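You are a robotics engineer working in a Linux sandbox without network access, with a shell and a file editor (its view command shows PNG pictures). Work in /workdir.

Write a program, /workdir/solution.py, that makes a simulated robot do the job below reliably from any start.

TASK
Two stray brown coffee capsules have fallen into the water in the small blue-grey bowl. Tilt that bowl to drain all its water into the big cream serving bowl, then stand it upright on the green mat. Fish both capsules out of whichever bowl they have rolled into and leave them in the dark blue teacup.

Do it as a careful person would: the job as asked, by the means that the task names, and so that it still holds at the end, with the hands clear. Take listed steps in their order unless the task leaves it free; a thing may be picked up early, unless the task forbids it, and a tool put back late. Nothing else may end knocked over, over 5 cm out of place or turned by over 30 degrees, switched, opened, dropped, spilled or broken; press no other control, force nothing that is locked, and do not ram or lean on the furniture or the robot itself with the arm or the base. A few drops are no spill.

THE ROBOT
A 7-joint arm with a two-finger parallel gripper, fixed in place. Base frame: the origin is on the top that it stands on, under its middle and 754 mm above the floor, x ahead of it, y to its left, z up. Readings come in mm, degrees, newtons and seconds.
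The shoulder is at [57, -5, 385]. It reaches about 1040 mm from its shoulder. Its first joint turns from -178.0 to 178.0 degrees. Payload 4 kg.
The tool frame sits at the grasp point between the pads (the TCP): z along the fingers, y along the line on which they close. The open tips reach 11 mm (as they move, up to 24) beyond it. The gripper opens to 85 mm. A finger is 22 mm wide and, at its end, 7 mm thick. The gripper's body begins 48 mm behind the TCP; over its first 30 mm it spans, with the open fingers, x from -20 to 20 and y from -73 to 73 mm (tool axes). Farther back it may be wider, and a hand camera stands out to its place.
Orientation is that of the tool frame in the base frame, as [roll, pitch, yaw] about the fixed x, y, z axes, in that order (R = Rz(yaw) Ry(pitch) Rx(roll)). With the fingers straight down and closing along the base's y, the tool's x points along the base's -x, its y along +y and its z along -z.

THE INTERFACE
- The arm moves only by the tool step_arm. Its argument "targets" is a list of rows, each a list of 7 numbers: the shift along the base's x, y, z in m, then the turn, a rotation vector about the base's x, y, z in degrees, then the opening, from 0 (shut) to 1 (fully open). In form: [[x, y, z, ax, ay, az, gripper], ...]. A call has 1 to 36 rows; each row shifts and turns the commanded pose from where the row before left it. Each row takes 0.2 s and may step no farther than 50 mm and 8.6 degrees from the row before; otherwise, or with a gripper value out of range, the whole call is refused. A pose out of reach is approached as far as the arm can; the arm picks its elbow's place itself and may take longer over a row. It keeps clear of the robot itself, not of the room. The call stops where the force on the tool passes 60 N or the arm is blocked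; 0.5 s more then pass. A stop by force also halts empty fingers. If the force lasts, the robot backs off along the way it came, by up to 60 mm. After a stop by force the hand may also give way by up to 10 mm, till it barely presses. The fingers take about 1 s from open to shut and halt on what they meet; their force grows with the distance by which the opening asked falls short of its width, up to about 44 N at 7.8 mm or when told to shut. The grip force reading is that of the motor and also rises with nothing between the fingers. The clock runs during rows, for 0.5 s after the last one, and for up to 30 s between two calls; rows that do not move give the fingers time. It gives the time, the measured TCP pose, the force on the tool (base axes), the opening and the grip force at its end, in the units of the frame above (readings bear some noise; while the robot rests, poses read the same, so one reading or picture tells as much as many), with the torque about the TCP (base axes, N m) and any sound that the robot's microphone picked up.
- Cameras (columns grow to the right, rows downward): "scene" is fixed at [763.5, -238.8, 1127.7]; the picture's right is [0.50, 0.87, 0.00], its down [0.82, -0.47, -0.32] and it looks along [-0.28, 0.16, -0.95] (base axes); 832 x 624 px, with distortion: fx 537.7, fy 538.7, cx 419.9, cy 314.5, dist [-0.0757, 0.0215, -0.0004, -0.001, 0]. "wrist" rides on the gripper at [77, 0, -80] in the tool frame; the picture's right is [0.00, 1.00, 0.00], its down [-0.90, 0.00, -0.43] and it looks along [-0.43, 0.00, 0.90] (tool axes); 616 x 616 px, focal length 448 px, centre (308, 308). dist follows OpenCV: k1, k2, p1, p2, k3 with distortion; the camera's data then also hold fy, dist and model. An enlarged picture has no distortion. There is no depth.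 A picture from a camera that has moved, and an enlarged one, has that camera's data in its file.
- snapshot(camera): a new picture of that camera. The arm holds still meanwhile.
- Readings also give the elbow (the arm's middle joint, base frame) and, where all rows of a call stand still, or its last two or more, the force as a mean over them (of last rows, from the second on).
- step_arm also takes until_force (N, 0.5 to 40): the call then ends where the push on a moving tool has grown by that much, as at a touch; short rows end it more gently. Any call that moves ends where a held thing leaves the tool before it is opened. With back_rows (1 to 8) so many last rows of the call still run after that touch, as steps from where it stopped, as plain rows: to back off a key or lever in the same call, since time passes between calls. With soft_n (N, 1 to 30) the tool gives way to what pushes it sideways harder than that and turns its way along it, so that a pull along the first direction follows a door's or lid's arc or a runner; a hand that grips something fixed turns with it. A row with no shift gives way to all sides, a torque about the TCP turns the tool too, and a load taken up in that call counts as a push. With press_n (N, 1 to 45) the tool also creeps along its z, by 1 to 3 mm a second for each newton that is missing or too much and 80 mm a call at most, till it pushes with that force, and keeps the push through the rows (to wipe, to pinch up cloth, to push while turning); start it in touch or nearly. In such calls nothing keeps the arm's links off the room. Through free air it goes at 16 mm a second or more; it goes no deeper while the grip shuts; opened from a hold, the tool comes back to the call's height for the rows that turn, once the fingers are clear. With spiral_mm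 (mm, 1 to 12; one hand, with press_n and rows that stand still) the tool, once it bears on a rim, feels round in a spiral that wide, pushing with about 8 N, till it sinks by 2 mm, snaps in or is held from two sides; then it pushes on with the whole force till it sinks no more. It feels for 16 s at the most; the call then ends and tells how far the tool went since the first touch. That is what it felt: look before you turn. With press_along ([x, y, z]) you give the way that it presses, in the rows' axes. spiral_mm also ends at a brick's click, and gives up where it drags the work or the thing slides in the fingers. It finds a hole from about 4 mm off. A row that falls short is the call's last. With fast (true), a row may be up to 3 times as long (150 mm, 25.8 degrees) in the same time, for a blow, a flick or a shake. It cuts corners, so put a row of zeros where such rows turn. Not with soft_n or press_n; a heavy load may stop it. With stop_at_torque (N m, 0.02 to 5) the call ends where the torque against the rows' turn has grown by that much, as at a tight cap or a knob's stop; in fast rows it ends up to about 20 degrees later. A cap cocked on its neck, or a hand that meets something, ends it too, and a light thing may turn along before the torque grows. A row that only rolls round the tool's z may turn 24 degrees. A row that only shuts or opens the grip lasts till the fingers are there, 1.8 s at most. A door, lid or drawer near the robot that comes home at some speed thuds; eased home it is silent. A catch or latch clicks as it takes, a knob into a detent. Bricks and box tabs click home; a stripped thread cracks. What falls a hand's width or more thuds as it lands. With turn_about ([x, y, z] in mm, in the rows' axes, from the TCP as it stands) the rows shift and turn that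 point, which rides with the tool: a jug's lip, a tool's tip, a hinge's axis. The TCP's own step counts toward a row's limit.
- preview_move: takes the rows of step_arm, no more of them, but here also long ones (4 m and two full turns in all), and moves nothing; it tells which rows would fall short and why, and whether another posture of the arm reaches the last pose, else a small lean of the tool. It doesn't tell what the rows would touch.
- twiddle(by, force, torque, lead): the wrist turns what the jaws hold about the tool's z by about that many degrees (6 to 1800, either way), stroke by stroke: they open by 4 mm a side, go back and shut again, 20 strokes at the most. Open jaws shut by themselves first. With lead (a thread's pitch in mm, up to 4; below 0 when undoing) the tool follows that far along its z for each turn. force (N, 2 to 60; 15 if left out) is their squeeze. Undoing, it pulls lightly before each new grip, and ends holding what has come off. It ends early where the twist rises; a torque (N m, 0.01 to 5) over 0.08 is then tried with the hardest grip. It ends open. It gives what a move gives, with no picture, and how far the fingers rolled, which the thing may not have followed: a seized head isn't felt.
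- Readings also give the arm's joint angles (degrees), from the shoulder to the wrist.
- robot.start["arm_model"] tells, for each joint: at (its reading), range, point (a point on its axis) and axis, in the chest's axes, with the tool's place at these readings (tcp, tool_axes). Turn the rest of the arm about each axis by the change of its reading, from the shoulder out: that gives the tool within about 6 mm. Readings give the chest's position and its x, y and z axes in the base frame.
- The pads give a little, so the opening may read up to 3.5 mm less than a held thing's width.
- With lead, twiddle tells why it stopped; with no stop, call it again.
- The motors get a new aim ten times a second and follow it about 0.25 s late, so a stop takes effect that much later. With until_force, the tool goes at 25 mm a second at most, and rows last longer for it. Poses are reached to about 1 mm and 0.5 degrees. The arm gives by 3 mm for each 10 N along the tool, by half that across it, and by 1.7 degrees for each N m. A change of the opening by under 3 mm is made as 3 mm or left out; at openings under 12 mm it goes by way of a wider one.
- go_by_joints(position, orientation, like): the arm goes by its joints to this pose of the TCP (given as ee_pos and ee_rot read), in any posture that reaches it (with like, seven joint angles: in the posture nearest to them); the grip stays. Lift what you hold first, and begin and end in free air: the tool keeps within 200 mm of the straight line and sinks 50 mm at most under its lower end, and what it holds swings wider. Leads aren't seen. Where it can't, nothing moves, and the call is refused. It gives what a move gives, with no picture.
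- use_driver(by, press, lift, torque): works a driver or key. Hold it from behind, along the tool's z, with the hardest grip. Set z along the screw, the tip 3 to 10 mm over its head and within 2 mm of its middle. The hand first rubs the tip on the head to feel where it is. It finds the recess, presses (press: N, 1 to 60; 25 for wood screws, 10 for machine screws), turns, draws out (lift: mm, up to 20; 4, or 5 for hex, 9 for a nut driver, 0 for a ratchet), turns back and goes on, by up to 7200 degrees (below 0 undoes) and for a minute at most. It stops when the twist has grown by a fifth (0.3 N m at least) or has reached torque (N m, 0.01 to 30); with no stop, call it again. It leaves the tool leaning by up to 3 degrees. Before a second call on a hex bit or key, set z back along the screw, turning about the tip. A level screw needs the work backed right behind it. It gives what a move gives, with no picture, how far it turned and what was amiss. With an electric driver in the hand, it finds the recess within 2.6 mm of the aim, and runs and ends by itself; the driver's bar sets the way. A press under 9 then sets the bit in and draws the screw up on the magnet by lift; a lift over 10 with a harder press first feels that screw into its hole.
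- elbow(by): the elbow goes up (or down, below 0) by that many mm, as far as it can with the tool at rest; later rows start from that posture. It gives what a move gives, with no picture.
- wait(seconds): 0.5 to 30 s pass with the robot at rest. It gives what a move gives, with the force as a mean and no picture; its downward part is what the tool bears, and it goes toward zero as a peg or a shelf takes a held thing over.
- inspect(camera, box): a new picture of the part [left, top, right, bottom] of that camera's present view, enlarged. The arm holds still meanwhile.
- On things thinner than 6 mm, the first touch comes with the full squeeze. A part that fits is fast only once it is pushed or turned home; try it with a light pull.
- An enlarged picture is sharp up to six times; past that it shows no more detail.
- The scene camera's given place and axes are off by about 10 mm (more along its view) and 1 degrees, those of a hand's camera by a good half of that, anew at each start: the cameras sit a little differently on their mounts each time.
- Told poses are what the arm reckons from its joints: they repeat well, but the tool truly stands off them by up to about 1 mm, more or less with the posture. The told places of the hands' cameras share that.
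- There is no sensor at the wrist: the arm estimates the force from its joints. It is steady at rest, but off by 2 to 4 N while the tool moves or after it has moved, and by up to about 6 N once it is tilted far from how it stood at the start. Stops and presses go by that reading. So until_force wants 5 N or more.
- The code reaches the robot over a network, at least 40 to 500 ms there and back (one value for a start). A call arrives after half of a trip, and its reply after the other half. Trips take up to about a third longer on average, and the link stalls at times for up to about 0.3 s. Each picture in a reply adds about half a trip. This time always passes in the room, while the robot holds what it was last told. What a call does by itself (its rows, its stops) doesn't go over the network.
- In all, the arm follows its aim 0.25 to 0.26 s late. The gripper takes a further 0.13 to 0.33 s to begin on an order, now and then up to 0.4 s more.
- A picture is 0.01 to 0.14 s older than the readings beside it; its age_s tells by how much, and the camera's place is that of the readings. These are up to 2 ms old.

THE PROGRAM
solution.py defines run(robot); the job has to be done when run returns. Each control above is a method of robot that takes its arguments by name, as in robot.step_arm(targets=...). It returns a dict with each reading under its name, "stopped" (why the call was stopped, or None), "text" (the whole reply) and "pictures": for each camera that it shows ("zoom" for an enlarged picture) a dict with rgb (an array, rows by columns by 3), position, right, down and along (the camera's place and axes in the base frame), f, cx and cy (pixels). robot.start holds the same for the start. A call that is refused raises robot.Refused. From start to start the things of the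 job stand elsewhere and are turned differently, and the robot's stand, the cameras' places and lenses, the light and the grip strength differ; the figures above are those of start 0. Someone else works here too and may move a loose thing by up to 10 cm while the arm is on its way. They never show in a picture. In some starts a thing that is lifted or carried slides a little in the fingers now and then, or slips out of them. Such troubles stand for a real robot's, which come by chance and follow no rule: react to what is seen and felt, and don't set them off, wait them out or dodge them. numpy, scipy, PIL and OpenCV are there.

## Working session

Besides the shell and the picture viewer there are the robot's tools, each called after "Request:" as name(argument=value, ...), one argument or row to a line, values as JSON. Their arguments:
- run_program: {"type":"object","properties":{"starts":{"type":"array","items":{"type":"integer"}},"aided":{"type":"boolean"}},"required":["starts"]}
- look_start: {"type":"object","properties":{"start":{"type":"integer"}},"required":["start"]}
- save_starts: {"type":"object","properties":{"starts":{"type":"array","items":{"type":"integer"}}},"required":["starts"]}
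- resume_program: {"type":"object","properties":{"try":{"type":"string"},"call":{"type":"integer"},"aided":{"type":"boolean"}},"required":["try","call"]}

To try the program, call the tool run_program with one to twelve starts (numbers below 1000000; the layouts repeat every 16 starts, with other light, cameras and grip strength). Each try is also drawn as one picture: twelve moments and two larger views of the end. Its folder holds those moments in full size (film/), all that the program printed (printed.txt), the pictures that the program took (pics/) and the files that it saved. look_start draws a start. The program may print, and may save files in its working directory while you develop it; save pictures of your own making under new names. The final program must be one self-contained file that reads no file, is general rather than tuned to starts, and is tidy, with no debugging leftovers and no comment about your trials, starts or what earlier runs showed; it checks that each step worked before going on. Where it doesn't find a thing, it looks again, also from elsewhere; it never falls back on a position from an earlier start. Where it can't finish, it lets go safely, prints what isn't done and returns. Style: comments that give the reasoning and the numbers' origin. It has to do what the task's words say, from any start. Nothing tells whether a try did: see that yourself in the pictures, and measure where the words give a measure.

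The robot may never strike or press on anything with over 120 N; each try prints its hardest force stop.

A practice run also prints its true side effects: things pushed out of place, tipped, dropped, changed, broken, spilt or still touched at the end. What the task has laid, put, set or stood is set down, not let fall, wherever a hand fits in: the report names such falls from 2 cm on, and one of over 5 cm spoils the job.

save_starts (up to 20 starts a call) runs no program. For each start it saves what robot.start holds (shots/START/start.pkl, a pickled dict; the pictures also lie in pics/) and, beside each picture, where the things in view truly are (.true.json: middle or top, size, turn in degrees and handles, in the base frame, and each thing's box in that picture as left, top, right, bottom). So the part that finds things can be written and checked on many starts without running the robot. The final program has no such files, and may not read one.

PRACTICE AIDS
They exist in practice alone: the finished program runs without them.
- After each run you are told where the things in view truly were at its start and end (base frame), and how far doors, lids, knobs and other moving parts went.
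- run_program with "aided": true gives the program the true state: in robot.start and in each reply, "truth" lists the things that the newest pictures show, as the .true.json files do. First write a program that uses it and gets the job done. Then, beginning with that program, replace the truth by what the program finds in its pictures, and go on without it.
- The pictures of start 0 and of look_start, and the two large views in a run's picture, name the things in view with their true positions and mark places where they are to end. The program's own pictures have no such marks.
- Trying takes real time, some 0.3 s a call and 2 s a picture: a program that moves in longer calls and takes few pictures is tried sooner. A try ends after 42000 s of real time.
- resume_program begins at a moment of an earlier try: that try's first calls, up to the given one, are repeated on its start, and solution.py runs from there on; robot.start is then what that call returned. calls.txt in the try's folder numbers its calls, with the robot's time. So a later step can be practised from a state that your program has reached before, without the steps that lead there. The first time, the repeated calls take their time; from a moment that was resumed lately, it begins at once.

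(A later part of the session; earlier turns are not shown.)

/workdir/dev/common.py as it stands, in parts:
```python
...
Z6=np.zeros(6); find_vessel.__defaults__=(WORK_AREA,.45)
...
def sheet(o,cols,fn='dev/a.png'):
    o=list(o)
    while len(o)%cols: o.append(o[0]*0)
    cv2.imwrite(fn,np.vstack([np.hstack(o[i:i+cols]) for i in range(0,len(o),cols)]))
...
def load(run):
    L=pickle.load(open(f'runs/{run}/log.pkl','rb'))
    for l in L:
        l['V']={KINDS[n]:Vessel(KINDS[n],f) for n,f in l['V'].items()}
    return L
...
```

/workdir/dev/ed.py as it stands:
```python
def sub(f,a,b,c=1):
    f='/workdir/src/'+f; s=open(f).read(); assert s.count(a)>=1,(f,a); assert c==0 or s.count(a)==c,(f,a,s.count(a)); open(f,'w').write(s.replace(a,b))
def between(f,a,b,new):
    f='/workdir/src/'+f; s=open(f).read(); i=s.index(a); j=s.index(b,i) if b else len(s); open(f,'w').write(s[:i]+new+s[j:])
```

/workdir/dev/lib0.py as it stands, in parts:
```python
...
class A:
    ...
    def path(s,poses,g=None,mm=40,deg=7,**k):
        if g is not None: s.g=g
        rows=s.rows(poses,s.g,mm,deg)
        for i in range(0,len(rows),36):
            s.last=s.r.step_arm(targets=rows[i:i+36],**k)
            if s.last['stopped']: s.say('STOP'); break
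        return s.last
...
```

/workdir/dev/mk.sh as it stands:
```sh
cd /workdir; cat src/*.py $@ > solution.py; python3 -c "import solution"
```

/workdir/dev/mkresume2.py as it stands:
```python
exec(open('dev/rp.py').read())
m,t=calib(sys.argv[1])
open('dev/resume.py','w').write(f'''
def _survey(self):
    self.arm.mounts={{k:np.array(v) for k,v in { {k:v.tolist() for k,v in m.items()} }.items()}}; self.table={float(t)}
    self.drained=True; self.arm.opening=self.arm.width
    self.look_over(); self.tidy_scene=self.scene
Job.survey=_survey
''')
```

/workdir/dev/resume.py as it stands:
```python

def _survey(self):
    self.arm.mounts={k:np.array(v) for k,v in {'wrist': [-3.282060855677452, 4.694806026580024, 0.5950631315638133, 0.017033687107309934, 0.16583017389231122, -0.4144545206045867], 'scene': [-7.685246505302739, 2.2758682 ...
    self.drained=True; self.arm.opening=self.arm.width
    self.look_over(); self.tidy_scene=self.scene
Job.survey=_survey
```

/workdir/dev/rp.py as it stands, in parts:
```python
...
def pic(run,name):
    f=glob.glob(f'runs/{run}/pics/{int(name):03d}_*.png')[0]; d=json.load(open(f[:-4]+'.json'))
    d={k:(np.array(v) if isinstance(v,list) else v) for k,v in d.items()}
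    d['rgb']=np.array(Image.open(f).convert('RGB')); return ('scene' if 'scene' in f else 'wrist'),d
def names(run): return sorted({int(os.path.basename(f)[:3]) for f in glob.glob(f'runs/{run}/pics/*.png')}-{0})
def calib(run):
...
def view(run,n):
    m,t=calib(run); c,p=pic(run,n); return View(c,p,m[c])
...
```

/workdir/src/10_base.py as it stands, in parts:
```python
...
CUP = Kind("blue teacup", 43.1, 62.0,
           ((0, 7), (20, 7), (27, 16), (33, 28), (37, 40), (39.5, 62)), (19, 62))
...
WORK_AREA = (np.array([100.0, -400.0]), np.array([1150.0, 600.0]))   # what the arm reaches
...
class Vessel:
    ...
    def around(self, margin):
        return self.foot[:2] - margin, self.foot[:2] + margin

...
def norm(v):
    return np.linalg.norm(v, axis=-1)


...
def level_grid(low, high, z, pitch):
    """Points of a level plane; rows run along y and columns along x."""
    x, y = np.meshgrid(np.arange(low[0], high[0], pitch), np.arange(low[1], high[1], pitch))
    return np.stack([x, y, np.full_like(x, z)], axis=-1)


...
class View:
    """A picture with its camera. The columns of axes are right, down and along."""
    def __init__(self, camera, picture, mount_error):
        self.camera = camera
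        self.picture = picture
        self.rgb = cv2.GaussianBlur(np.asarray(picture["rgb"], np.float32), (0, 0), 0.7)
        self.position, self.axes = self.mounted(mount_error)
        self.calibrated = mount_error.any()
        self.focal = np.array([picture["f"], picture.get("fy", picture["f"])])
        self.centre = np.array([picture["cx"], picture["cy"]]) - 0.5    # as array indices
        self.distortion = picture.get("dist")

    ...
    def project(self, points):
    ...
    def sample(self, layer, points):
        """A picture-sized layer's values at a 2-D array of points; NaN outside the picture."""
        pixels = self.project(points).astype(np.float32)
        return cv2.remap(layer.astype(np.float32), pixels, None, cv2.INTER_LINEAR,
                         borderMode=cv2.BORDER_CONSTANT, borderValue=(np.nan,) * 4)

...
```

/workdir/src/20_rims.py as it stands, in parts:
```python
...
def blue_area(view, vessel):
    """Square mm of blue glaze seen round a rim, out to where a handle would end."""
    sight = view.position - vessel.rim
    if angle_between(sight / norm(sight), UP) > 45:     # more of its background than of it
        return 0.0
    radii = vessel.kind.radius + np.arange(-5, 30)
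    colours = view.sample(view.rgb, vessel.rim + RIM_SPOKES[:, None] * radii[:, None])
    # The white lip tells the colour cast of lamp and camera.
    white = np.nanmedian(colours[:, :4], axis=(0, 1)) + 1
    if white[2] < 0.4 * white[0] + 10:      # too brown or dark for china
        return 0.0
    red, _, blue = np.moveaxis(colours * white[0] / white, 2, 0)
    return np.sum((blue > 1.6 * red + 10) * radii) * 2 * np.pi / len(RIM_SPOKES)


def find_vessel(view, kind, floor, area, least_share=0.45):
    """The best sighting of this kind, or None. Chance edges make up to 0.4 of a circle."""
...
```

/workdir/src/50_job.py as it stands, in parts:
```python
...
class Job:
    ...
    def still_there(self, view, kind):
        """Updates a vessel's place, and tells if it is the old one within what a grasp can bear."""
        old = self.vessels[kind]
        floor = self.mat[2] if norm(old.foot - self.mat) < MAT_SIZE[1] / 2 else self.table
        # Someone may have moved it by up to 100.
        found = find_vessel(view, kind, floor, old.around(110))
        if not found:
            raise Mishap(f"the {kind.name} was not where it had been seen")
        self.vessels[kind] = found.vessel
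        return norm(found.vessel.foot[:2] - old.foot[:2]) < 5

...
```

```bash
cd /workdir && cat > /tmp/a.py <<'E'
import pickle,numpy as np,collections,glob,json
np.set_printoptions(precision=1,suppress=True,linewidth=200)
O=sum((pickle.load(open(f'/tmp/blue{i}.pkl','rb')) for i in (0,1)),[])
P=collections.defaultdict(list)
for o in O: P[o[:2]].append(o)
res={}
for j,pc in enumerate((50,75)):
    c=collections.Counter(); 
    for k,L in P.items():
        b=[o[4][j][1] if o[4][j][0][2]-.4*o[4][j][0][0]>=10 else 0 for o in L]
        f=[o for o,x in zip(L,b) if x>max(30,.6*max(b))]
        r='none' if not f else 'ok' if f[0][2]<6 else 'wrong'
        has=any(o[2]<6 for o in L); cam='scene' if glob.glob(f'runs/{k[0]}/pics/{k[1]:03d}_scene.png') else 'wrist'
        c[cam,has,r]+=1; res[k,j]=r
    print(pc,sorted(c.items()))
for k,L in P.items():
    if res[k,0]!=res[k,1]: print(k,res[k,0],res[k,1],[(round(o[2]),round(o[3],2),round(o[4][0][1]),round(o[4][1][1])) for o in L])
for j in (0,1):
  for cam in ('scene','wrist'):
    print(cam,np.sort([o[4][j][1] for o in O if o[2]<6 and o[3]>.85 and glob.glob(f'runs/{o[0]}/pics/{o[1]:03d}_{cam}.png')])[:14])
E
python3 /tmp/a.py | head -50
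```

```text
50 [(('scene', True, 'none'), 31), (('scene', True, 'ok'), 420), (('scene', True, 'wrong'), 2), (('wrist', False, 'none'), 1), (('wrist', True, 'none'), 2), (('wrist', True, 'ok'), 690)]
75 [(('scene', True, 'none'), 38), (('scene', True, 'ok'), 415), (('wrist', False, 'none'), 1), (('wrist', True, 'none'), 1), (('wrist', True, 'ok'), 690), (('wrist', True, 'wrong'), 1)]
('025_start114', 51) ok none [(1, 1.0, 37, 0), (116, 0.97, 0, 0), (98, 0.52, 360, 0)]
('025_start114', 69) ok none [(1, 1.0, 31, 0), (116, 0.98, 0, 0)]
('030_start132', 50) ok none [(170, 0.91, 0, 0), (0, 0.78, 84, 10)]
('032_start132', 67) ok none [(170, 0.9, 0, 0), (0, 0.68, 71, 0)]
('033_start144', 48) wrong ok [(1, 0.93, 112, 31), (143, 0.88, 0, 0), (75, 0.47, 284, 0)]
('033_start153', 168) none ok [(0, 0.93, 802, 704)]
('019_start105', 49) ok none [(0, 0.94, 38, 23), (110, 0.67, 0, 0)]
('025_start115', 151) ok wrong [(107, 1.0, 345, 273), (1, 1.0, 267, 241)]
('025_start117', 87) wrong ok [(136, 0.81, 0, 0), (1, 0.74, 145, 133), (73, 0.52, 762, 4), (223, 0.51, 0, 0)]
('033_start148', 49) ok none [(0, 0.97, 65, 0), (171, 0.82, 0, 0)]
('033_start148', 67) ok none [(0, 0.96, 37, 0), (171, 0.81, 0, 0)]
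scene [ 0.   0.   0.   0.   0.   0.   0.   0.   0.   0.   6.1 15.3 16.2 20.7]
wrist [124.4 124.5 140.8 140.8 143.3 143.5 143.7 155.1 156.  159.1 159.7 160.3 164.9 165.5]
scene [0. 0. 0. 0. 0. 0. 0. 0. 0. 0. 0. 0. 0. 0.]
wrist [102.5 119.6 123.4 128.5 131.4 133.2 141.5 145.4 146.4 147.5 147.8 150.5 150.9 151.1]
```

View /workdir/runs/025_start115/pics/151_wrist.png

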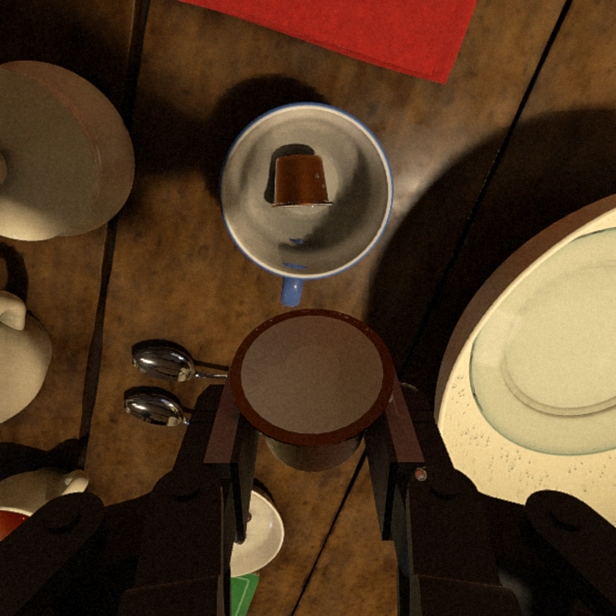

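```bash
cd /workdir && cat > /tmp/a.py <<'E'
import pickle,numpy as np,collections,glob,json
np.set_printoptions(precision=1,suppress=True,linewidth=200)
O=sum((pickle.load(open(f'/tmp/blue{i}.pkl','rb')) for i in (0,1)),[])
ch=lambda w:round(w[2]-.4*w[0],1)
W=[o for o in O if glob.glob(f'runs/{o[0]}/pics/{o[1]:03d}_wrist.png')]
print('false')
for o in sorted([o for o in W if o[2]>6 and max(o[4][0][1],o[4][1][1])>30],key=lambda o:-ch(o[4][0][0]))[:16]: print(o[:2],round(o[2]),round(o[3],2),*[(w,ch(w),round(b)) for w,b in o[4]])
print('true')
for o in sorted([o for o in W if o[2]<6],key=lambda o:ch(o[4][0][0]))[:8]: print(o[:2],round(o[2]),round(o[3],2),*[(w,ch(w),round(b)) for w,b in o[4]])
E
python3 /tmp/a.py | sed 's/array//g;s/np.float32//g;s/np.float64//g;s/, dtype=float32//g'
```

```text
false
('025_start117', 33) 127 0.68 (([214.7, 191.3, 145. ]), (59.2), 48) (([235. , 216.9, 171. ]), (77.0), 48)
('025_start117', 18) 117 0.61 (([190.3, 165.2, 122.9]), (46.7), 127) (([235.2, 216.3, 171.1]), (77.0), 113)
('029_start126', 25) 112 0.62 (([189.1, 160.4, 117.3]), (41.7), 33) (([225.6, 199.1, 151.8]), (61.6), 7)
('028_start118', 26) 96 0.6 (([178.9, 152.1, 108.2]), (36.7), 37) (([244.7, 224.4, 171.6]), (73.7), 11)
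('030_start133', 32) 125 0.66 (([178.4, 158.1, 107.3]), (35.9), 84) (([205.5, 189.9, 130.5]), (48.3), 77)
('030_start130', 26) 101 0.59 (([183. , 154.8, 107.9]), (34.7), 40) (([254.3, 228.4, 163.5]), (61.8), 21)
('019_start103', 25) 125 0.61 (([191.9, 157.6, 108.5]), (31.8), 63) (([238.7, 210.1, 153.6]), (58.1), 52)
('030_start133', 18) 115 0.61 (([155.4, 135.9,  92.9]), (30.7), 165) (([216.9, 200.6, 138.3]), (51.6), 149)
('019_start103', 18) 115 0.58 (([176.6, 145.1, 100.5]), (29.8), 115) (([232.9, 205. , 150. ]), (56.8), 93)
('019_start101', 33) 125 0.67 (([169.5, 140.2,  97.5]), (29.7), 84) (([193.9, 166.9, 118.1]), (40.5), 80)
('028_start119', 18) 115 0.6 (([162.6, 136.5,  94.8]), (29.7), 107) (([222.3, 200.1, 143.3]), (54.3), 86)
('033_start149', 33) 127 0.68 (([193. , 157.1, 106.6]), (29.4), 73) (([218.4, 183.9, 126.5]), (39.1), 73)
('025_start112', 18) 120 0.59 (([166. , 136.3,  95.5]), (29.1), 59) (([217.3, 192.2, 140.5]), (53.6), 48)
('031_start141', 25) 105 0.6 (([167. , 138.8,  95.9]), (29.1), 44) (([206.7, 178.3, 127.5]), (44.8), 17)
('031_start134', 26) 96 0.59 (([129.9, 112.6,  80.3]), (28.3), 33) (([194.1, 174.3, 125.7]), (48.0), 27)
('021_start110', 26) 112 0.62 (([191.7, 156.4, 104.6]), (28.0), 40) (([225.7, 193.5, 131.8]), (41.5), 22)
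true
('033_start153', 168) 0 0.93 (([64.8, 51.3, 35.1]), (9.2), 802) (([82.5, 66.5, 49.8]), (16.8), 704)
('031_start137', 161) 0 0.86 (([64. , 50.2, 36. ]), (10.4), 645) (([95.6, 80.2, 63.5]), (25.3), 518)
('033_start149', 167) 1 0.97 (([68. , 54.3, 38.2]), (11.0), 280) (([86.6, 73.3, 58.2]), (23.5), 123)
('030_start132', 178) 1 0.95 (([76.4, 62.5, 41.9]), (11.3), 596) (([113.3,  95.9,  72.6]), (27.3), 392)
('030_start132', 231) 1 0.92 (([66.8, 55.1, 38.2]), (11.5), 602) (([90.5, 76.3, 57.5]), (21.3), 496)
('028_start121', 168) 0 0.91 (([59.6, 50.1, 35.5]), (11.7), 665) (([86.4, 73.7, 56.6]), (22.1), 596)
('033_start151', 163) 1 0.88 (([72.1, 57.7, 40.6]), (11.8), 266) (([95.8, 79.3, 60.4]), (22.1), 159)
('019_start105', 181) 0 0.9 (([75.3, 58.9, 42.2]), (12.1), 690) (([107.6,  89.9,  69.3]), (26.3), 605)
```

```bash
cd /workdir && sed -i 's/o\[2\]>6 and max/o[2]>6 and o[1]>35 and max/' /tmp/a.py && cat >> /tmp/a.py <<'E'
print('dark false, share>.7')
for o in sorted([o for o in W if o[2]>6 and o[1]>35 and o[3]>.7 and ch(o[4][0][0])<14],key=lambda o:-ch(o[4][0][0]))[:14]: print(o[:2],round(o[2]),round(o[3],2),*[(w,ch(w),round(b)) for w,b in o[4][:1]])
E
python3 /tmp/a.py | sed 's/array//g;s/np.float32//g;s/np.float64//g;s/, dtype=float32//g' | grep -v "^('03.*) [01] 0"
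```

```text
false
('028_start118', 129) 114 0.6 (([117.3,  95. ,  63.9]), (16.9), 52) (([184. , 158.2, 114. ]), (40.4), 34)
('028_start118', 184) 114 0.54 (([109.7,  88.7,  59.3]), (15.4), 56) (([165.6, 139.2,  99.9]), (33.6), 37)
('019_start102', 188) 114 0.57 (([102.5,  82.6,  55.8]), (14.8), 52) (([161.5, 138. ,  99.7]), (35.2), 45)
('019_start102', 117) 114 0.57 (([95.9, 77.3, 52. ]), (13.7), 49) (([149.8, 128. ,  92. ]), (32.0), 37)
('031_start134', 167) 115 0.76 (([86.8, 71.1, 46. ]), (11.3), 52) (([107.5,  89.3,  60.7]), (17.7), 49)
('029_start125', 107) 115 0.53 (([91.4, 70.5, 46.3]), (9.7), 82) (([100.1,  79.9,  53.5]), (13.4), 50)
('031_start134', 127) 114 0.75 (([82. , 66.4, 42. ]), (9.2), 63) (([100.6,  82.8,  54.9]), (14.6), 49)
('031_start140', 165) 107 0.63 (([89.1, 69. , 44.4]), (8.8), 123) (([154.5, 127.4,  88.2]), (26.4), 99)
('021_start110', 107) 117 1.0 (([77.9, 57.3, 39.4]), (8.2), 57) (([80.4, 60.8, 43.1]), (10.9), 54)
('031_start140', 123) 108 0.65 (([91.6, 70.8, 44.8]), (8.1), 131) (([159. , 131.6,  91.5]), (27.8), 92)
('029_start124', 120) 108 0.59 (([100.1,  76.9,  48.1]), (8.0), 121) (([192.6, 158.1, 105. ]), (28.0), 89)
('021_start108', 119) 108 0.62 (([96.8, 74.6, 46.7]), (7.9), 121) (([178.4, 146.9,  99.8]), (28.4), 89)
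('031_start140', 120) 105 0.49 (([92.8, 71.3, 44.8]), (7.6), 89) (([151.4, 121.7,  81.5]), (21.0), 62)
('021_start108', 109) 117 1.0 (([94.2, 66.9, 45. ]), (7.4), 94) (([96.7, 72.5, 50.7]), (12.0), 47)
('031_start134', 164) 112 0.55 (([76.5, 57.3, 37.6]), (7.0), 80) (([117.8,  99.4,  68.9]), (21.8), 58)
('029_start124', 177) 108 0.6 (([95.5, 72.3, 44.7]), (6.5), 134) (([189.9, 155.1, 103.2]), (27.2), 89)
true
('028_start121', 168) 0 0.91 (([59.6, 50.1, 35.5]), (11.7), 665) (([86.4, 73.7, 56.6]), (22.1), 596)
('019_start105', 181) 0 0.9 (([75.3, 58.9, 42.2]), (12.1), 690) (([107.6,  89.9,  69.3]), (26.3), 605)
dark false, share>.7
('031_start134', 167) 115 0.76 (([86.8, 71.1, 46. ]), (11.3), 52)
('031_start134', 127) 114 0.75 (([82. , 66.4, 42. ]), (9.2), 63)
('021_start110', 107) 117 1.0 (([77.9, 57.3, 39.4]), (8.2), 57)
('021_start108', 109) 117 1.0 (([94.2, 66.9, 45. ]), (7.4), 94)
('033_start152', 108) 114 1.0 (([70. , 50.4, 32.9]), (4.9), 34)
('025_start115', 151) 107 1.0 (([84.1, 57.3, 37.1]), (3.4), 345)
```

```bash
cd /workdir && cat > /tmp/e.py <<'E'
exec(open('dev/ed.py').read())
sub('20_rims.py','''    if white[2] < 0.4 * white[0] + 10:      # too brown or dark for china
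''','''    if white[2] < 0.4 * white[0] + 5:       # too brown or dark even for china in shade
''')
sub('50_job.py','''        # Someone may have moved it by up to 100.
        found = find_vessel(view, kind, floor, old.around(110))
''','''        # A plain rim in the old place settles it. Else someone may have moved it by up to 100.
        found = (find_vessel(view, kind, floor, old.around(20), 0.8)
                 or find_vessel(view, kind, floor, old.around(110)))
''')
E
python3 /tmp/e.py; cat > dev/u20.py <<'E'
exec(open('dev/rp.py').read())
import warnings; warnings.simplefilter('ignore')
cv2.setNumThreads(1)
runs=[os.path.basename(d) for d in sorted(glob.glob('runs/*_start1[0-9][0-9]')) if not os.path.exists(d+'/log.txt') and len(glob.glob(d+'/pics/*.png'))>35]
runs=runs[int(sys.argv[1])::2]; cnt=0
for run in runs:
    m,t=calib(run); N=names(run); S=[n for n in N if pic(run,n)[0]=='scene']
    W=[n for n in N if n not in S]
    f=next(f for n in W[::-1] if (f:=find_vessel(view(run,n),CUP,t,WORK_AREA,.85))); cup=f.vessel
    a=find_vessel(View(*pic(run,S[0]),Z6),CUP,-5,WORK_AREA,.75)
    if not a or norm(a.vessel.foot-cup.foot)>50: print(run,'first',a and a.vessel.foot-cup.foot)
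    for n in (S[1],S[-1]):
        a=find_vessel(view(run,n),CUP,t,WORK_AREA,.75)
        if not a or norm(a.vessel.foot-cup.foot)>6: print(run,'scene',n,a and a.vessel.foot-cup.foot)
    for n in W:
        v=view(run,n)
        if n<60 or norm(v.position-cup.rim)>300 or abs(v.project(cup.rim)-[308,250]).max()>100: continue
        a=find_vessel(v,CUP,t,cup.around(20),.8); cnt+=1
        if not a or norm(a.vessel.foot-cup.foot)>5: print(run,'near',n,a and a.vessel.foot-cup.foot)
        a=find_vessel(v,CUP,t,cup.around(130))
        if not a or norm(a.vessel.foot-cup.foot)>5: print(run,'wide',n,a and a.vessel.foot-cup.foot)
print(len(runs),cnt)
E
export OMP_NUM_THREADS=1; (python3 dev/u20.py 0 & python3 dev/u20.py 1; wait)
```

```text
019_start100 first None
019_start100 scene 45 None
019_start100 scene 197 None
28 236
029_start125 near 166 None
27 196
```

```bash
cd /workdir && sed -n 60,84p runs/033_start143/calls.txt | tr '\n' ';'; python3 dev/mkresume2.py 033_start143; cat dev/resume.py | tail -4; sed -i 's/self.look_over(); self.tidy_scene=self.scene/self.look_over(); self.tidy_scene=self.scene; self.bare_spot=self.vessels[SMALL].foot/' dev/resume.py; sh dev/mk.sh dev/hook.py dev/resume.py
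```

```text
60 122.5 s step_arm;61 124.3 s step_arm;62 126.2 s step_arm;63 127.9 s step_arm;64 129.7 s step_arm;65 131.1 s step_arm;66 132.5 s step_arm;67 133.9 s step_arm;68 138.8 s step_arm;69 141.0 s step_arm;70 144.8 s step_arm;71 146.2 s step_arm;72 147.6 s step_arm;73 148.8 s step_arm;74 149.6 s step_arm;75 150.9 s step_arm;76 151.0 s snapshot;77 154.6 s step_arm;78 157.0 s step_arm;79 159.5 s step_arm;80 162.1 s step_arm;81 162.2 s snapshot;82 162.4 s snapshot;83 163.9 s step_arm;84 165.9 s step_arm;    self.arm.mounts={k:np.array(v) for k,v in {'wrist': [3.605833571798434, -1.3555124832320848, -7.065587754426773, -0.002196490184978682, 0.30725719147402186, 0.30955364577311656], 'scene': [1.7873053162413217, -11.200155900143425, -5.3098903926433225, 0.45669923894736586, -0.6775926446572067, -0.4933072697415895]}.items()}; self.table=-4.702055954788027
    self.drained=True; self.arm.opening=self.arm.width
    self.look_over(); self.tidy_scene=self.scene
Job.survey=_survey
```

Request:
resume_program(
  try="033_start143",
  call=75,
)

```text
start 143: the program ran to its end; ended at 329 s after 101 calls; force stops 0; side effects: none; picture: runs/038_start143/film.png
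truly, at the start (base frame, mm): washing-up bowl middle [416.0, -13.0, 25.0], turned -3.0 degrees; serving bowl middle [686.0, -15.0, 44.0], turned -3.0 degrees; table mat top [292.0, 243.0, 0.0], turned -3.0 degrees; coffee capsule middle [435.0, -14.0, 31.0], turned -19.0 degrees; teacup middle [767.0, 172.0, 25.0], turned 171.0 degrees; coffee capsule middle [396.0, -12.0, 31.0], turned 0.0 degrees
truly, at the end (base frame, mm): washing-up bowl middle [291.0, 243.0, 31.0], turned -84.0 degrees; serving bowl middle [686.0, -15.0, 44.0], turned -3.0 degrees; table mat top [292.0, 243.0, 0.0], turned -3.0 degrees; coffee capsule middle [777.0, 150.0, 34.0], turned 109.0 degrees; teacup middle [767.0, 172.0, 25.0], turned 171.0 degrees; coffee capsule middle [780.0, 174.0, 17.0], turned -76.0 degrees
truly, parts that move: clip jar clasp turns from 0 (shut) to 140 (open) degrees: 0 at the start, 0 to 0 on the way, 0 at the end
```

```bash
cd /workdir && head -6 runs/038_start143/log.txt | cut -c1-180; sh dev/mk.sh; cp solution.py dev/solution_v7.py; awk 'length>100' solution.py; python3 -m pyflakes solution.py 2>&1 | head; grep -c "dev hook" solution.py
```

```text
1 overviews<look_over cpu0.0 step 3 t152 [417.1  84.  180.8] [160   0  -2] F[ 2.1 -0.5 -0.5] ask34 w34.0 f0.1 q[  74   65   84  114  129  -65 -152]  
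2 overviews<look_over cpu0.0 step 12 t155 [ 401.3 -329.5  386. ] [-180    0  -44] F[0.5 1.1 0.9] ask34 w34.0 f0.2 q[  -2   44   84   81  137  -93 -142]  
3 overviews<look_over cpu0.0 go_b  t169 [ 401.8 -330.2  385.3] [-180    0  -44] F[1.1 0.2 1.1] ask-1 w34.0 f0.1 q[-42  24   4  80  -2  76   2]  
4 overviews<look_over cpu0.0 PIC#0 scene 
5 take_bowl<move_bowl cpu1.1 step 12 t174 [419.8  81.9 179.4] [160   0  -3] F[ 1.7 -0.2  0. ] ask34 w34.0 f0.1 q[ 21  35  -8 112  30  48 -54]  
6 take_bowl<move_bowl cpu0.0 step 3 t175 [419.4  81.   97.7] [160   0  -3] F[2.4 1.  0.5] ask34 w34.0 f0.1 q[ 25  45  -3 114  34  37 -60]  
python3.13: No module named pyflakes
0
```

Request:
run_program(
  starts=[154,155,156,157,158,159,160,161,162,163,164,165],
)

```text
start 154: the program ran to its end; ended at 264 s after 151 calls; force stops 0; side effects: none; picture: runs/039_start154/film.png
truly, at the start (base frame, mm): washing-up bowl middle [471.0, 44.0, 25.0], turned 5.0 degrees; serving bowl middle [781.0, 51.0, 45.0], turned 93.0 degrees; table mat top [315.0, 281.0, 1.0], turned 5.0 degrees; coffee capsule middle [491.0, 46.0, 32.0], turned -10.0 degrees; teacup middle [792.0, 295.0, 26.0], turned -169.0 degrees; coffee capsule middle [451.0, 42.0, 32.0], turned 6.0 degrees
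truly, at the end (base frame, mm): washing-up bowl middle [316.0, 283.0, 31.0], turned -83.0 degrees; serving bowl middle [781.0, 51.0, 45.0], turned 93.0 degrees; table mat top [315.0, 281.0, 1.0], turned 5.0 degrees; coffee capsule middle [788.0, 290.0, 38.0], turned 102.0 degrees; teacup middle [792.0, 295.0, 26.0], turned -169.0 degrees; coffee capsule middle [808.0, 302.0, 20.0], turned -171.0 degrees
truly, parts that move: clip jar clasp turns from 0 (shut) to 140 (open) degrees: 0 at the start, 0 to 0 on the way, 0 at the end; clip jar lid turns from 0 (shut) to 215 (open) degrees: -0 at the start, -0 to -0 on the way, -0 at the end

start 155: the program ran to its end; ended at 268 s after 151 calls; force stops 0; side effects: none; picture: runs/039_start155/film.png
truly, at the start (base frame, mm): washing-up bowl middle [420.0, -21.0, 27.0], turned -1.0 degrees; serving bowl middle [690.0, -16.0, 46.0], turned -1.0 degrees; table mat top [290.0, 231.0, 2.0], turned -1.0 degrees; coffee capsule middle [440.0, -22.0, 33.0], turned 1.0 degrees; teacup middle [777.0, 182.0, 27.0], turned -160.0 degrees; coffee capsule middle [400.0, -21.0, 33.0], turned -5.0 degrees; clip jar clasp middle [338.0, 408.0, 60.0], turned to 0.0 degrees (shut 0.0, open 140.0); wine glass middle [203.0, 403.0, 75.0], turned -1.0 degrees; clip jar lid middle [339.0, 456.0, 62.0], turned to -0.0 degrees (shut 0.0, open 215.0); water jug middle [509.0, 462.0, 101.0], turned -11.0 degrees
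truly, at the end (base frame, mm): washing-up bowl middle [289.0, 233.0, 33.0], turned -84.0 degrees; serving bowl middle [690.0, -16.0, 46.0], turned -1.0 degrees; table mat top [290.0, 231.0, 2.0], turned -1.0 degrees; coffee capsule middle [790.0, 184.0, 44.0], turned 178.0 degrees; teacup middle [777.0, 182.0, 27.0], turned -160.0 degrees; coffee capsule middle [788.0, 188.0, 17.0], turned 132.0 degrees
truly, parts that move: clip jar clasp turns from 0 (shut) to 140 (open) degrees: 0 at the start, 0 to 0 on the way, 0 at the end; clip jar lid turns from 0 (shut) to 215 (open) degrees: -0 at the start, -0 to -0 on the way, -0 at the end

start 156: the program ran to its end; ended at 297 s after 145 calls; force stops 0; side effects: none; picture: runs/039_start156/film.png
truly, at the start (base frame, mm): washing-up bowl middle [441.0, -2.0, 22.0], turned 1.0 degrees; serving bowl middle [735.0, -8.0, 41.0], turned 81.0 degrees; table mat top [302.0, 246.0, -3.0], turned 1.0 degrees; coffee capsule middle [461.0, -2.0, 24.0], turned -22.0 degrees; teacup middle [742.0, 234.0, 22.0], turned -89.0 degrees; coffee capsule middle [421.0, -2.0, 24.0], turned -18.0 degrees
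truly, at the end (base frame, mm): washing-up bowl middle [305.0, 246.0, 28.0], turned -86.0 degrees; serving bowl middle [735.0, -8.0, 41.0], turned 81.0 degrees; table mat top [302.0, 246.0, -3.0], turned 1.0 degrees; coffee capsule middle [750.0, 246.0, 17.0], turned 73.0 degrees; teacup middle [742.0, 234.0, 22.0], turned -89.0 degrees; coffee capsule middle [726.0, 240.0, 35.0], turned 131.0 degrees
truly, parts that move: clip jar clasp turns from 0 (shut) to 140 (open) degrees: 0 at the start, 0 to 0 on the way, 0 at the end; clip jar lid turns from 0 (shut) to 215 (open) degrees: -0 at the start, -0 to -0 on the way, -0 at the end

start 157: the program ran to its end; ended at 333 s after 172 calls; force stops 0; side effects: none; picture: runs/039_start157/film.png
truly, at the start (base frame, mm): washing-up bowl middle [448.0, -22.0, 30.0], turned 1.0 degrees; serving bowl middle [717.0, -8.0, 50.0], turned 1.0 degrees; table mat top [308.0, 225.0, 6.0], turned 1.0 degrees; coffee capsule middle [468.0, -22.0, 34.0], turned -23.0 degrees; teacup middle [773.0, 198.0, 31.0], turned -114.0 degrees; coffee capsule middle [427.0, -23.0, 34.0], turned -18.0 degrees
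truly, at the end (base frame, mm): washing-up bowl middle [310.0, 226.0, 36.0], turned -87.0 degrees; serving bowl middle [717.0, -8.0, 50.0], turned 1.0 degrees; table mat top [308.0, 225.0, 6.0], turned 1.0 degrees; coffee capsule middle [781.0, 212.0, 50.0], turned -89.0 degrees; teacup middle [773.0, 198.0, 31.0], turned -114.0 degrees; coffee capsule middle [783.0, 208.0, 21.0], turned -29.0 degrees
truly, parts that move: clip jar clasp turns from 0 (shut) to 140 (open) degrees: 0 at the start, 0 to 0 on the way, 0 at the end; clip jar lid turns from 0 (shut) to 215 (open) degrees: -0 at the start, -0 to -0 on the way, -0 at the end
While putting both capsules into the teacup: it slipped out of the fingers.

start 158: the program ran to its end; ended at 296 s after 145 calls; force stops 0; side effects: none; picture: runs/039_start158/film.png
truly, at the start (base frame, mm): washing-up bowl middle [458.0, -21.0, 31.0], turned -1.0 degrees; serving bowl middle [728.0, -17.0, 50.0], turned -1.0 degrees; table mat top [328.0, 231.0, 6.0], turned -1.0 degrees; coffee capsule middle [478.0, -22.0, 36.0], turned -25.0 degrees; teacup middle [802.0, 185.0, 31.0], turned -33.0 degrees; coffee capsule middle [438.0, -21.0, 36.0], turned 4.0 degrees; wine glass middle [241.0, 403.0, 79.0], turned -1.0 degrees; clip jar clasp middle [376.0, 408.0, 64.0], turned to 0.0 degrees (shut 0.0, open 140.0); wine glass middle [253.0, 498.0, 79.0], turned -1.0 degrees; clip jar lid middle [377.0, 456.0, 66.0], turned to -0.0 degrees (shut 0.0, open 215.0); clip jar middle [377.0, 456.0, 29.0], turned 89.0 degrees; water jug middle [547.0, 462.0, 105.0], turned -11.0 degrees; table mat middle [328.0, 231.0, 3.0], turned -1.0 degrees; candle snuffer middle [160.0, 286.0, 22.0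], turned 87.0 degrees; teacup middle [534.0, 307.0, 31.0], turned -31.0 degrees
truly, at the end (base frame, mm): washing-up bowl middle [324.0, 234.0, 37.0], turned -89.0 degrees; serving bowl middle [728.0, -17.0, 50.0], turned -1.0 degrees; table mat top [328.0, 231.0, 6.0], turned -1.0 degrees; coffee capsule middle [790.0, 187.0, 49.0], turned 99.0 degrees; teacup middle [802.0, 185.0, 31.0], turned -33.0 degrees; coffee capsule middle [800.0, 193.0, 21.0], turned -6.0 degrees
truly, parts that move: clip jar clasp turns from 0 (shut) to 140 (open) degrees: 0 at the start, 0 to 0 on the way, 0 at the end; clip jar lid turns from 0 (shut) to 215 (open) degrees: -0 at the start, -0 to -0 on the way, -0 at the end

start 159: the program ran to its end; ended at 251 s after 146 calls; force stops 0; side effects: none; picture: runs/039_start159/film.png
truly, at the start (base frame, mm): washing-up bowl middle [416.0, -13.0, 22.0], turned -3.0 degrees; serving bowl middle [686.0, -15.0, 41.0], turned -3.0 degrees; table mat top [292.0, 243.0, -3.0], turned -3.0 degrees; coffee capsule middle [435.0, -14.0, 22.0], turned -26.0 degrees; teacup middle [767.0, 172.0, 22.0], turned 171.0 degrees; coffee capsule middle [395.0, -12.0, 22.0], turned -22.0 degrees; blueberry middle [481.0, 158.0, 1.0], turned 157.0 degrees; redcurrant middle [470.0, 180.0, 0.0], turned 117.0 degrees; blueberry middle [494.0, 179.0, 1.0], turned -123.0 degrees; blueberry middle [483.0, 200.0, 1.0], turned 77.0 degrees; redcurrant middle [505.0, 157.0, 0.0], turned -163.0 degrees; berry dish middle [494.0, 179.0, 2.0], turned -3.0 degrees; blueberry middle [518.0, 178.0, 1.0], turned -3.0 degrees; redcurrant middle [507.0, 199.0, 0.0], turned 37.0 degrees; teacup middle [500.0, 313.0, 22.0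], turned -33.0 degrees; table mat middle [292.0, 243.0, -6.0], turned -3.0 degrees
truly, at the end (base frame, mm): washing-up bowl middle [293.0, 243.0, 28.0], turned -84.0 degrees; serving bowl middle [686.0, -15.0, 41.0], turned -3.0 degrees; table mat top [292.0, 243.0, -3.0], turned -3.0 degrees; coffee capsule middle [796.0, 178.0, 35.0], turned -54.0 degrees; teacup middle [767.0, 172.0, 22.0], turned 171.0 degrees; coffee capsule middle [779.0, 165.0, 14.0], turned -71.0 degrees
truly, parts that move: clip jar lid turns from 0 (shut) to 215 (open) degrees: -0 at the start, -0 to -0 on the way, -0 at the end; clip jar clasp turns from 0 (shut) to 140 (open) degrees: 0 at the start, 0 to 0 on the way, 0 at the end

start 160: the program ran to its end; ended at 286 s after 152 calls; force stops 0; side effects: none; picture: runs/039_start160/film.png
truly, at the start (base frame, mm): washing-up bowl middle [447.0, -84.0, 30.0], turned -6.0 degrees; serving bowl middle [853.0, -130.0, 49.0], turned -2.0 degrees; table mat top [339.0, 179.0, 5.0], turned -6.0 degrees; coffee capsule middle [466.0, -86.0, 35.0], turned -29.0 degrees; teacup middle [820.0, 91.0, 30.0], turned 107.0 degrees; coffee capsule middle [427.0, -82.0, 35.0], turned -25.0 degrees; blueberry middle [523.0, 84.0, 9.0], turned 154.0 degrees; redcurrant middle [513.0, 106.0, 8.0], turned 114.0 degrees; redcurrant middle [546.0, 81.0, 8.0], turned -166.0 degrees; blueberry middle [537.0, 103.0, 9.0], turned -126.0 degrees; berry dish middle [537.0, 103.0, 10.0], turned -6.0 degrees; blueberry middle [527.0, 125.0, 9.0], turned 74.0 degrees; blueberry middle [561.0, 101.0, 9.0], turned -6.0 degrees; redcurrant middle [551.0, 123.0, 8.0], turned 34.0 degrees; teacup middle [551.0, 237.0,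 30.0], turned -36.0 degrees; table mat middle [339.0, 179.0, 2.0], turned -6.0 degrees
truly, at the end (base frame, mm): washing-up bowl middle [339.0, 182.0, 36.0], turned -97.0 degrees; serving bowl middle [853.0, -130.0, 49.0], turned -2.0 degrees; table mat top [339.0, 179.0, 5.0], turned -6.0 degrees; coffee capsule middle [827.0, 80.0, 47.0], turned 107.0 degrees; teacup middle [820.0, 91.0, 30.0], turned 107.0 degrees; coffee capsule middle [824.0, 81.0, 20.0], turned -18.0 degrees
truly, parts that move: clip jar clasp turns from 0 (shut) to 140 (open) degrees: 0 at the start, 0 to 0 on the way, 0 at the end; clip jar lid turns from 0 (shut) to 215 (open) degrees: -0 at the start, -0 to -0 on the way, -0 at the end

start 161: the program ran to its end; ended at 244 s after 144 calls; force stops 0; side effects: none; picture: runs/039_start161/film.png
truly, at the start (base frame, mm): washing-up bowl middle [434.0, -60.0, 23.0], turned -5.0 degrees; serving bowl middle [714.0, -116.0, 43.0], turned -180.0 degrees; table mat top [320.0, 200.0, -1.0], turned -5.0 degrees; coffee capsule middle [454.0, -62.0, 28.0], turned -28.0 degrees; teacup middle [770.0, 123.0, 24.0], turned -55.0 degrees; coffee capsule middle [414.0, -58.0, 28.0], turned -26.0 degrees; water jug middle [554.0, 417.0, 98.0], turned -15.0 degrees; clip jar clasp middle [380.0, 374.0, 57.0], turned to 0.0 degrees (shut 0.0, open 140.0); clip jar lid middle [384.0, 422.0, 59.0], turned to -0.0 degrees (shut 0.0, open 215.0); wine glass middle [245.0, 377.0, 72.0], turned -5.0 degrees; teacup middle [531.0, 263.0, 24.0], turned -35.0 degrees; clip jar middle [384.0, 422.0, 22.0], turned 85.0 degrees; wine glass middle [263.0, 471.0, 72.0], turned -5.0 degrees; milk jug middle [674.0, 291.0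, 43.0], turned -25.0 degrees; blueberry middle [510.0, 150.0, 3.0], turned 75.0 degrees; table mat middle [320.0, 200.0, -4.0], turned -5.0 degrees
truly, at the end (base frame, mm): washing-up bowl middle [322.0, 201.0, 29.0], turned -94.0 degrees; serving bowl middle [714.0, -116.0, 43.0], turned -180.0 degrees; table mat top [320.0, 200.0, -1.0], turned -5.0 degrees; coffee capsule middle [776.0, 132.0, 17.0], turned 76.0 degrees; teacup middle [770.0, 123.0, 24.0], turned -55.0 degrees; coffee capsule middle [750.0, 133.0, 30.0], turned 140.0 degrees
truly, parts that move: clip jar clasp turns from 0 (shut) to 140 (open) degrees: 0 at the start, 0 to 0 on the way, 0 at the end; clip jar lid turns from 0 (shut) to 215 (open) degrees: -0 at the start, -0 to -0 on the way, -0 at the end

start 162: the program ran to its end; ended at 328 s after 154 calls; force stops 0; side effects: none; picture: runs/039_start162/film.png
truly, at the start (base frame, mm): washing-up bowl middle [462.0, -27.0, 29.0], turned -3.0 degrees; serving bowl middle [912.0, -68.0, 48.0], turned -107.0 degrees; table mat top [342.0, 230.0, 4.0], turned -3.0 degrees; coffee capsule middle [481.0, -29.0, 34.0], turned -18.0 degrees; teacup middle [784.0, 174.0, 29.0], turned -71.0 degrees; coffee capsule middle [441.0, -27.0, 34.0], turned -17.0 degrees
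truly, at the end (base frame, mm): washing-up bowl middle [343.0, 229.0, 35.0], turned -90.0 degrees; serving bowl middle [912.0, -68.0, 48.0], turned -107.0 degrees; table mat top [342.0, 230.0, 4.0], turned -3.0 degrees; coffee capsule middle [787.0, 184.0, 19.0], turned -154.0 degrees; teacup middle [784.0, 172.0, 29.0], turned -71.0 degrees; coffee capsule middle [786.0, 178.0, 48.0], turned -72.0 degrees
truly, parts that move: clip jar clasp turns from 0 (shut) to 140 (open) degrees: 0 at the start, 0 to 0 on the way, 0 at the end; clip jar lid turns from 0 (shut) to 215 (open) degrees: -0 at the start, -0 to -0 on the way, -0 at the end

start 163: the program ran to its end; ended at 276 s after 163 calls; force stops 0; side effects: none; picture: runs/039_start163/film.png
truly, at the start (base frame, mm): washing-up bowl middle [401.0, -7.0, 29.0], turned -3.0 degrees; serving bowl middle [718.0, -32.0, 48.0], turned 87.0 degrees; table mat top [278.0, 249.0, 4.0], turned -3.0 degrees; coffee capsule middle [421.0, -8.0, 33.0], turned -26.0 degrees; teacup middle [762.0, 181.0, 29.0], turned -175.0 degrees; coffee capsule middle [381.0, -6.0, 33.0], turned -21.0 degrees; wine glass middle [196.0, 423.0, 77.0], turned -3.0 degrees; clip jar clasp middle [332.0, 425.0, 62.0], turned to 0.0 degrees (shut 0.0, open 140.0); clip jar lid middle [334.0, 473.0, 64.0], turned to -0.0 degrees (shut 0.0, open 215.0); wine glass middle [211.0, 518.0, 77.0], turned -3.0 degrees; water jug middle [504.0, 474.0, 103.0], turned -13.0 degrees; clip jar middle [334.0, 473.0, 27.0], turned 87.0 degrees; table mat middle [278.0, 249.0, 1.0], turned -3.0 degrees; teacup middle [487.0, 320.0, 29.0], turned -33.0 degrees
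truly, at the end (base frame, mm): washing-up bowl middle [282.0, 248.0, 35.0], turned -81.0 degrees; serving bowl middle [718.0, -32.0, 48.0], turned 87.0 degrees; table mat top [278.0, 249.0, 4.0], turned -3.0 degrees; coffee capsule middle [777.0, 178.0, 19.0], turned -160.0 degrees; teacup middle [762.0, 181.0, 29.0], turned -175.0 degrees; coffee capsule middle [790.0, 187.0, 47.0], turned 120.0 degrees
truly, parts that move: clip jar clasp turns from 0 (shut) to 140 (open) degrees: 0 at the start, 0 to 0 on the way, 0 at the end; clip jar lid turns from 0 (shut) to 215 (open) degrees: -0 at the start, -0 to -0 on the way, -0 at the end
While putting both capsules into the teacup: the hand met something on its way to the capsule.

start 164: the program ran to its end; ended at 259 s after 153 calls; force stops 0; side effects: none; picture: runs/039_start164/film.png
truly, at the start (base frame, mm): washing-up bowl middle [480.0, 39.0, 28.0], turned 7.0 degrees; serving bowl middle [876.0, 72.0, 48.0], turned 8.0 degrees; table mat top [317.0, 272.0, 4.0], turned 7.0 degrees; coffee capsule middle [500.0, 41.0, 30.0], turned -15.0 degrees; teacup middle [760.0, 252.0, 29.0], turned 6.0 degrees; coffee capsule middle [460.0, 36.0, 30.0], turned -14.0 degrees; teacup middle [512.0, 375.0, 29.0], turned -23.0 degrees; clip jar clasp middle [342.0, 454.0, 61.0], turned to 0.0 degrees (shut 0.0, open 140.0); water jug middle [504.0, 530.0, 103.0], turned -3.0 degrees; blueberry middle [513.0, 260.0, 8.0], turned 87.0 degrees; redcurrant middle [503.0, 238.0, 7.0], turned 127.0 degrees; blueberry middle [527.0, 241.0, 8.0], turned -113.0 degrees; redcurrant middle [537.0, 263.0, 7.0], turned 47.0 degrees; blueberry middle [518.0, 219.0, 8.0], turned 167.0 degrees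; berry dish middle [527.0, 241.0, 8.0], turned 7.0 degrees; blueberry middle [551.0, 243.0, 8.0], turned 7.0 degrees
truly, at the end (base frame, mm): washing-up bowl middle [317.0, 272.0, 34.0], turned -84.0 degrees; serving bowl middle [876.0, 72.0, 48.0], turned 8.0 degrees; table mat top [317.0, 272.0, 4.0], turned 7.0 degrees; coffee capsule middle [729.0, 246.0, 45.0], turned 169.0 degrees; teacup middle [760.0, 252.0, 29.0], turned 6.0 degrees; coffee capsule middle [746.0, 248.0, 20.0], turned -61.0 degrees
truly, parts that move: clip jar clasp turns from 0 (shut) to 140 (open) degrees: 0 at the start, 0 to 0 on the way, 0 at the end; clip jar lid turns from 0 (shut) to 215 (open) degrees: -0 at the start, -0 to -0 on the way, -0 at the end

start 165: the program ran to its end; ended at 277 s after 144 calls; force stops 0; side effects: none; picture: runs/039_start165/film.png
truly, at the start (base frame, mm): washing-up bowl middle [469.0, -7.0, 23.0], turned 0.0 degrees; serving bowl middle [739.0, 4.0, 42.0], turned 0.0 degrees; table mat top [333.0, 242.0, -2.0], turned 0.0 degrees; coffee capsule middle [489.0, -7.0, 24.0], turned -22.0 degrees; teacup middle [801.0, 210.0, 23.0], turned 92.0 degrees; coffee capsule middle [449.0, -8.0, 24.0], turned -19.0 degrees
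truly, at the end (base frame, mm): washing-up bowl middle [334.0, 244.0, 29.0], turned -89.0 degrees; serving bowl middle [739.0, 4.0, 42.0], turned 0.0 degrees; table mat top [333.0, 242.0, -2.0], turned 0.0 degrees; coffee capsule middle [799.0, 196.0, 13.0], turned -20.0 degrees; teacup middle [801.0, 210.0, 23.0], turned 92.0 degrees; coffee capsule middle [792.0, 194.0, 41.0], turned 114.0 degrees
truly, parts that move: clip jar clasp turns from 0 (shut) to 140 (open) degrees: 0 at the start, 0 to 0 on the way, 0 at the end; clip jar lid turns from 0 (shut) to 215 (open) degrees: -0 at the start, -0 to -0 on the way, -0 at the end
```

```bash
cd /workdir && cat dev/u5.py; python3 dev/u5.py 039
```

```text
exec(open('dev/rp.py').read())
from multiprocessing import Pool
def one(run):
    N=[n for n in names(run) if pic(run,n)[0]=='wrist'][-3:]
    vs=[view(run,n) for n in N]; g=vs[1].position+vs[1].axes[:,2]*270; f=find_vessel(vs[1],CUP,calib(run)[1],(g[:2]-70,g[:2]+70))
    if not f: return run,None,0,np.zeros((200,200,3),"u1")
    cup=f.vessel
    grid = level_grid(*cup.around(60), cup.foot[2] + 28, 1.0)
    A=[int(np.sum(depth_in_brown(v, brown_evidence(v, cup), grid) > 0.5)) for v in vs]
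    im=draw(vs[1],[],cup.foot+40*UP,50,200); cv2.putText(im,run[-3:],(3,16),0,.6,(0,255,255),2)
    return run,A,round(np.mean(A)),im
runs=[r.split('/')[1] for p in sys.argv[1:] for r in sorted(glob.glob(f'runs/{p}*'))]
cv2.setNumThreads(1)
R=Pool(2).map(one,runs,1)
for r in R: print(*r[:3])
sheet([r[3] for r in R],6)
039_start154 [1980, 2256, 1877] 2038
039_start155 [1860, 1630, 1551] 1680
039_start156 [2271, 2489, 2170] 2310
039_start157 [1188, 1407, 1374] 1323
039_start158 [1374, 1748, 1694] 1605
039_start159 [2033, 1596, 1676] 1768
039_start160 [1669, 1416, 1833] 1639
039_start161 [2186, 2103, 2166] 2152
039_start162 [1171, 1527, 1633] 1444
039_start163 [1768, 1428, 1120] 1439
039_start164 [1642, 1957, 1835] 1811
039_start165 [1367, 1505, 1367] 1413
```

View /workdir/dev/a.png

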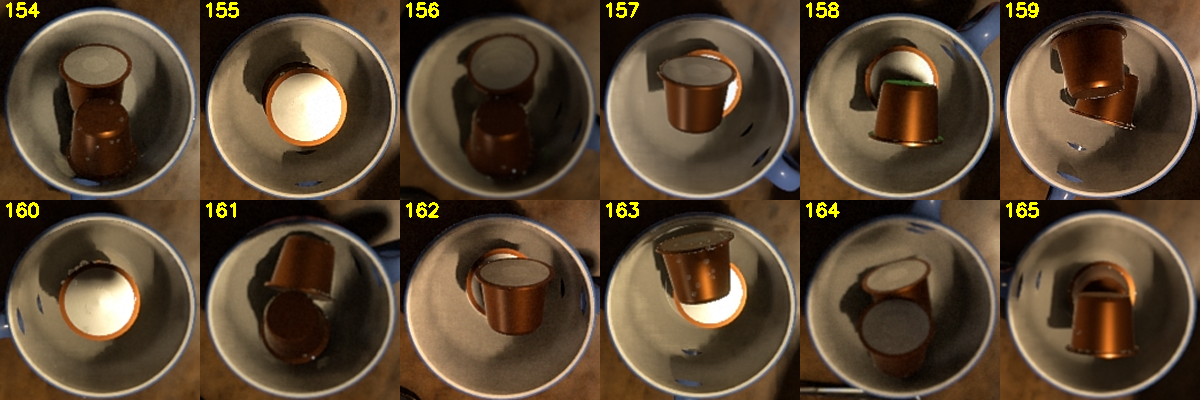

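```bash
cd /workdir && cat > dev/u21.py <<'E'
exec(open('dev/rp.py').read())
o=[]
for run in [r.split('/')[1] for p in sys.argv[1:] for r in sorted(glob.glob(f'runs/{p}*'))]:
    n=[n for n in names(run) if pic(run,n)[0]=='scene'][-1]; v=view(run,n)
    g=level_grid([150,-240],[1050,400],20,2.0); im=np.nan_to_num(v.sample(v.rgb,g))[::-1,:,::-1].astype('u1').copy()
    cv2.putText(im,run[-3:],(3,16),0,.6,(0,255,255),2); o.append(im)
sheet(o,4)
E
python3 dev/u21.py 039
```

```text
(no output)
```

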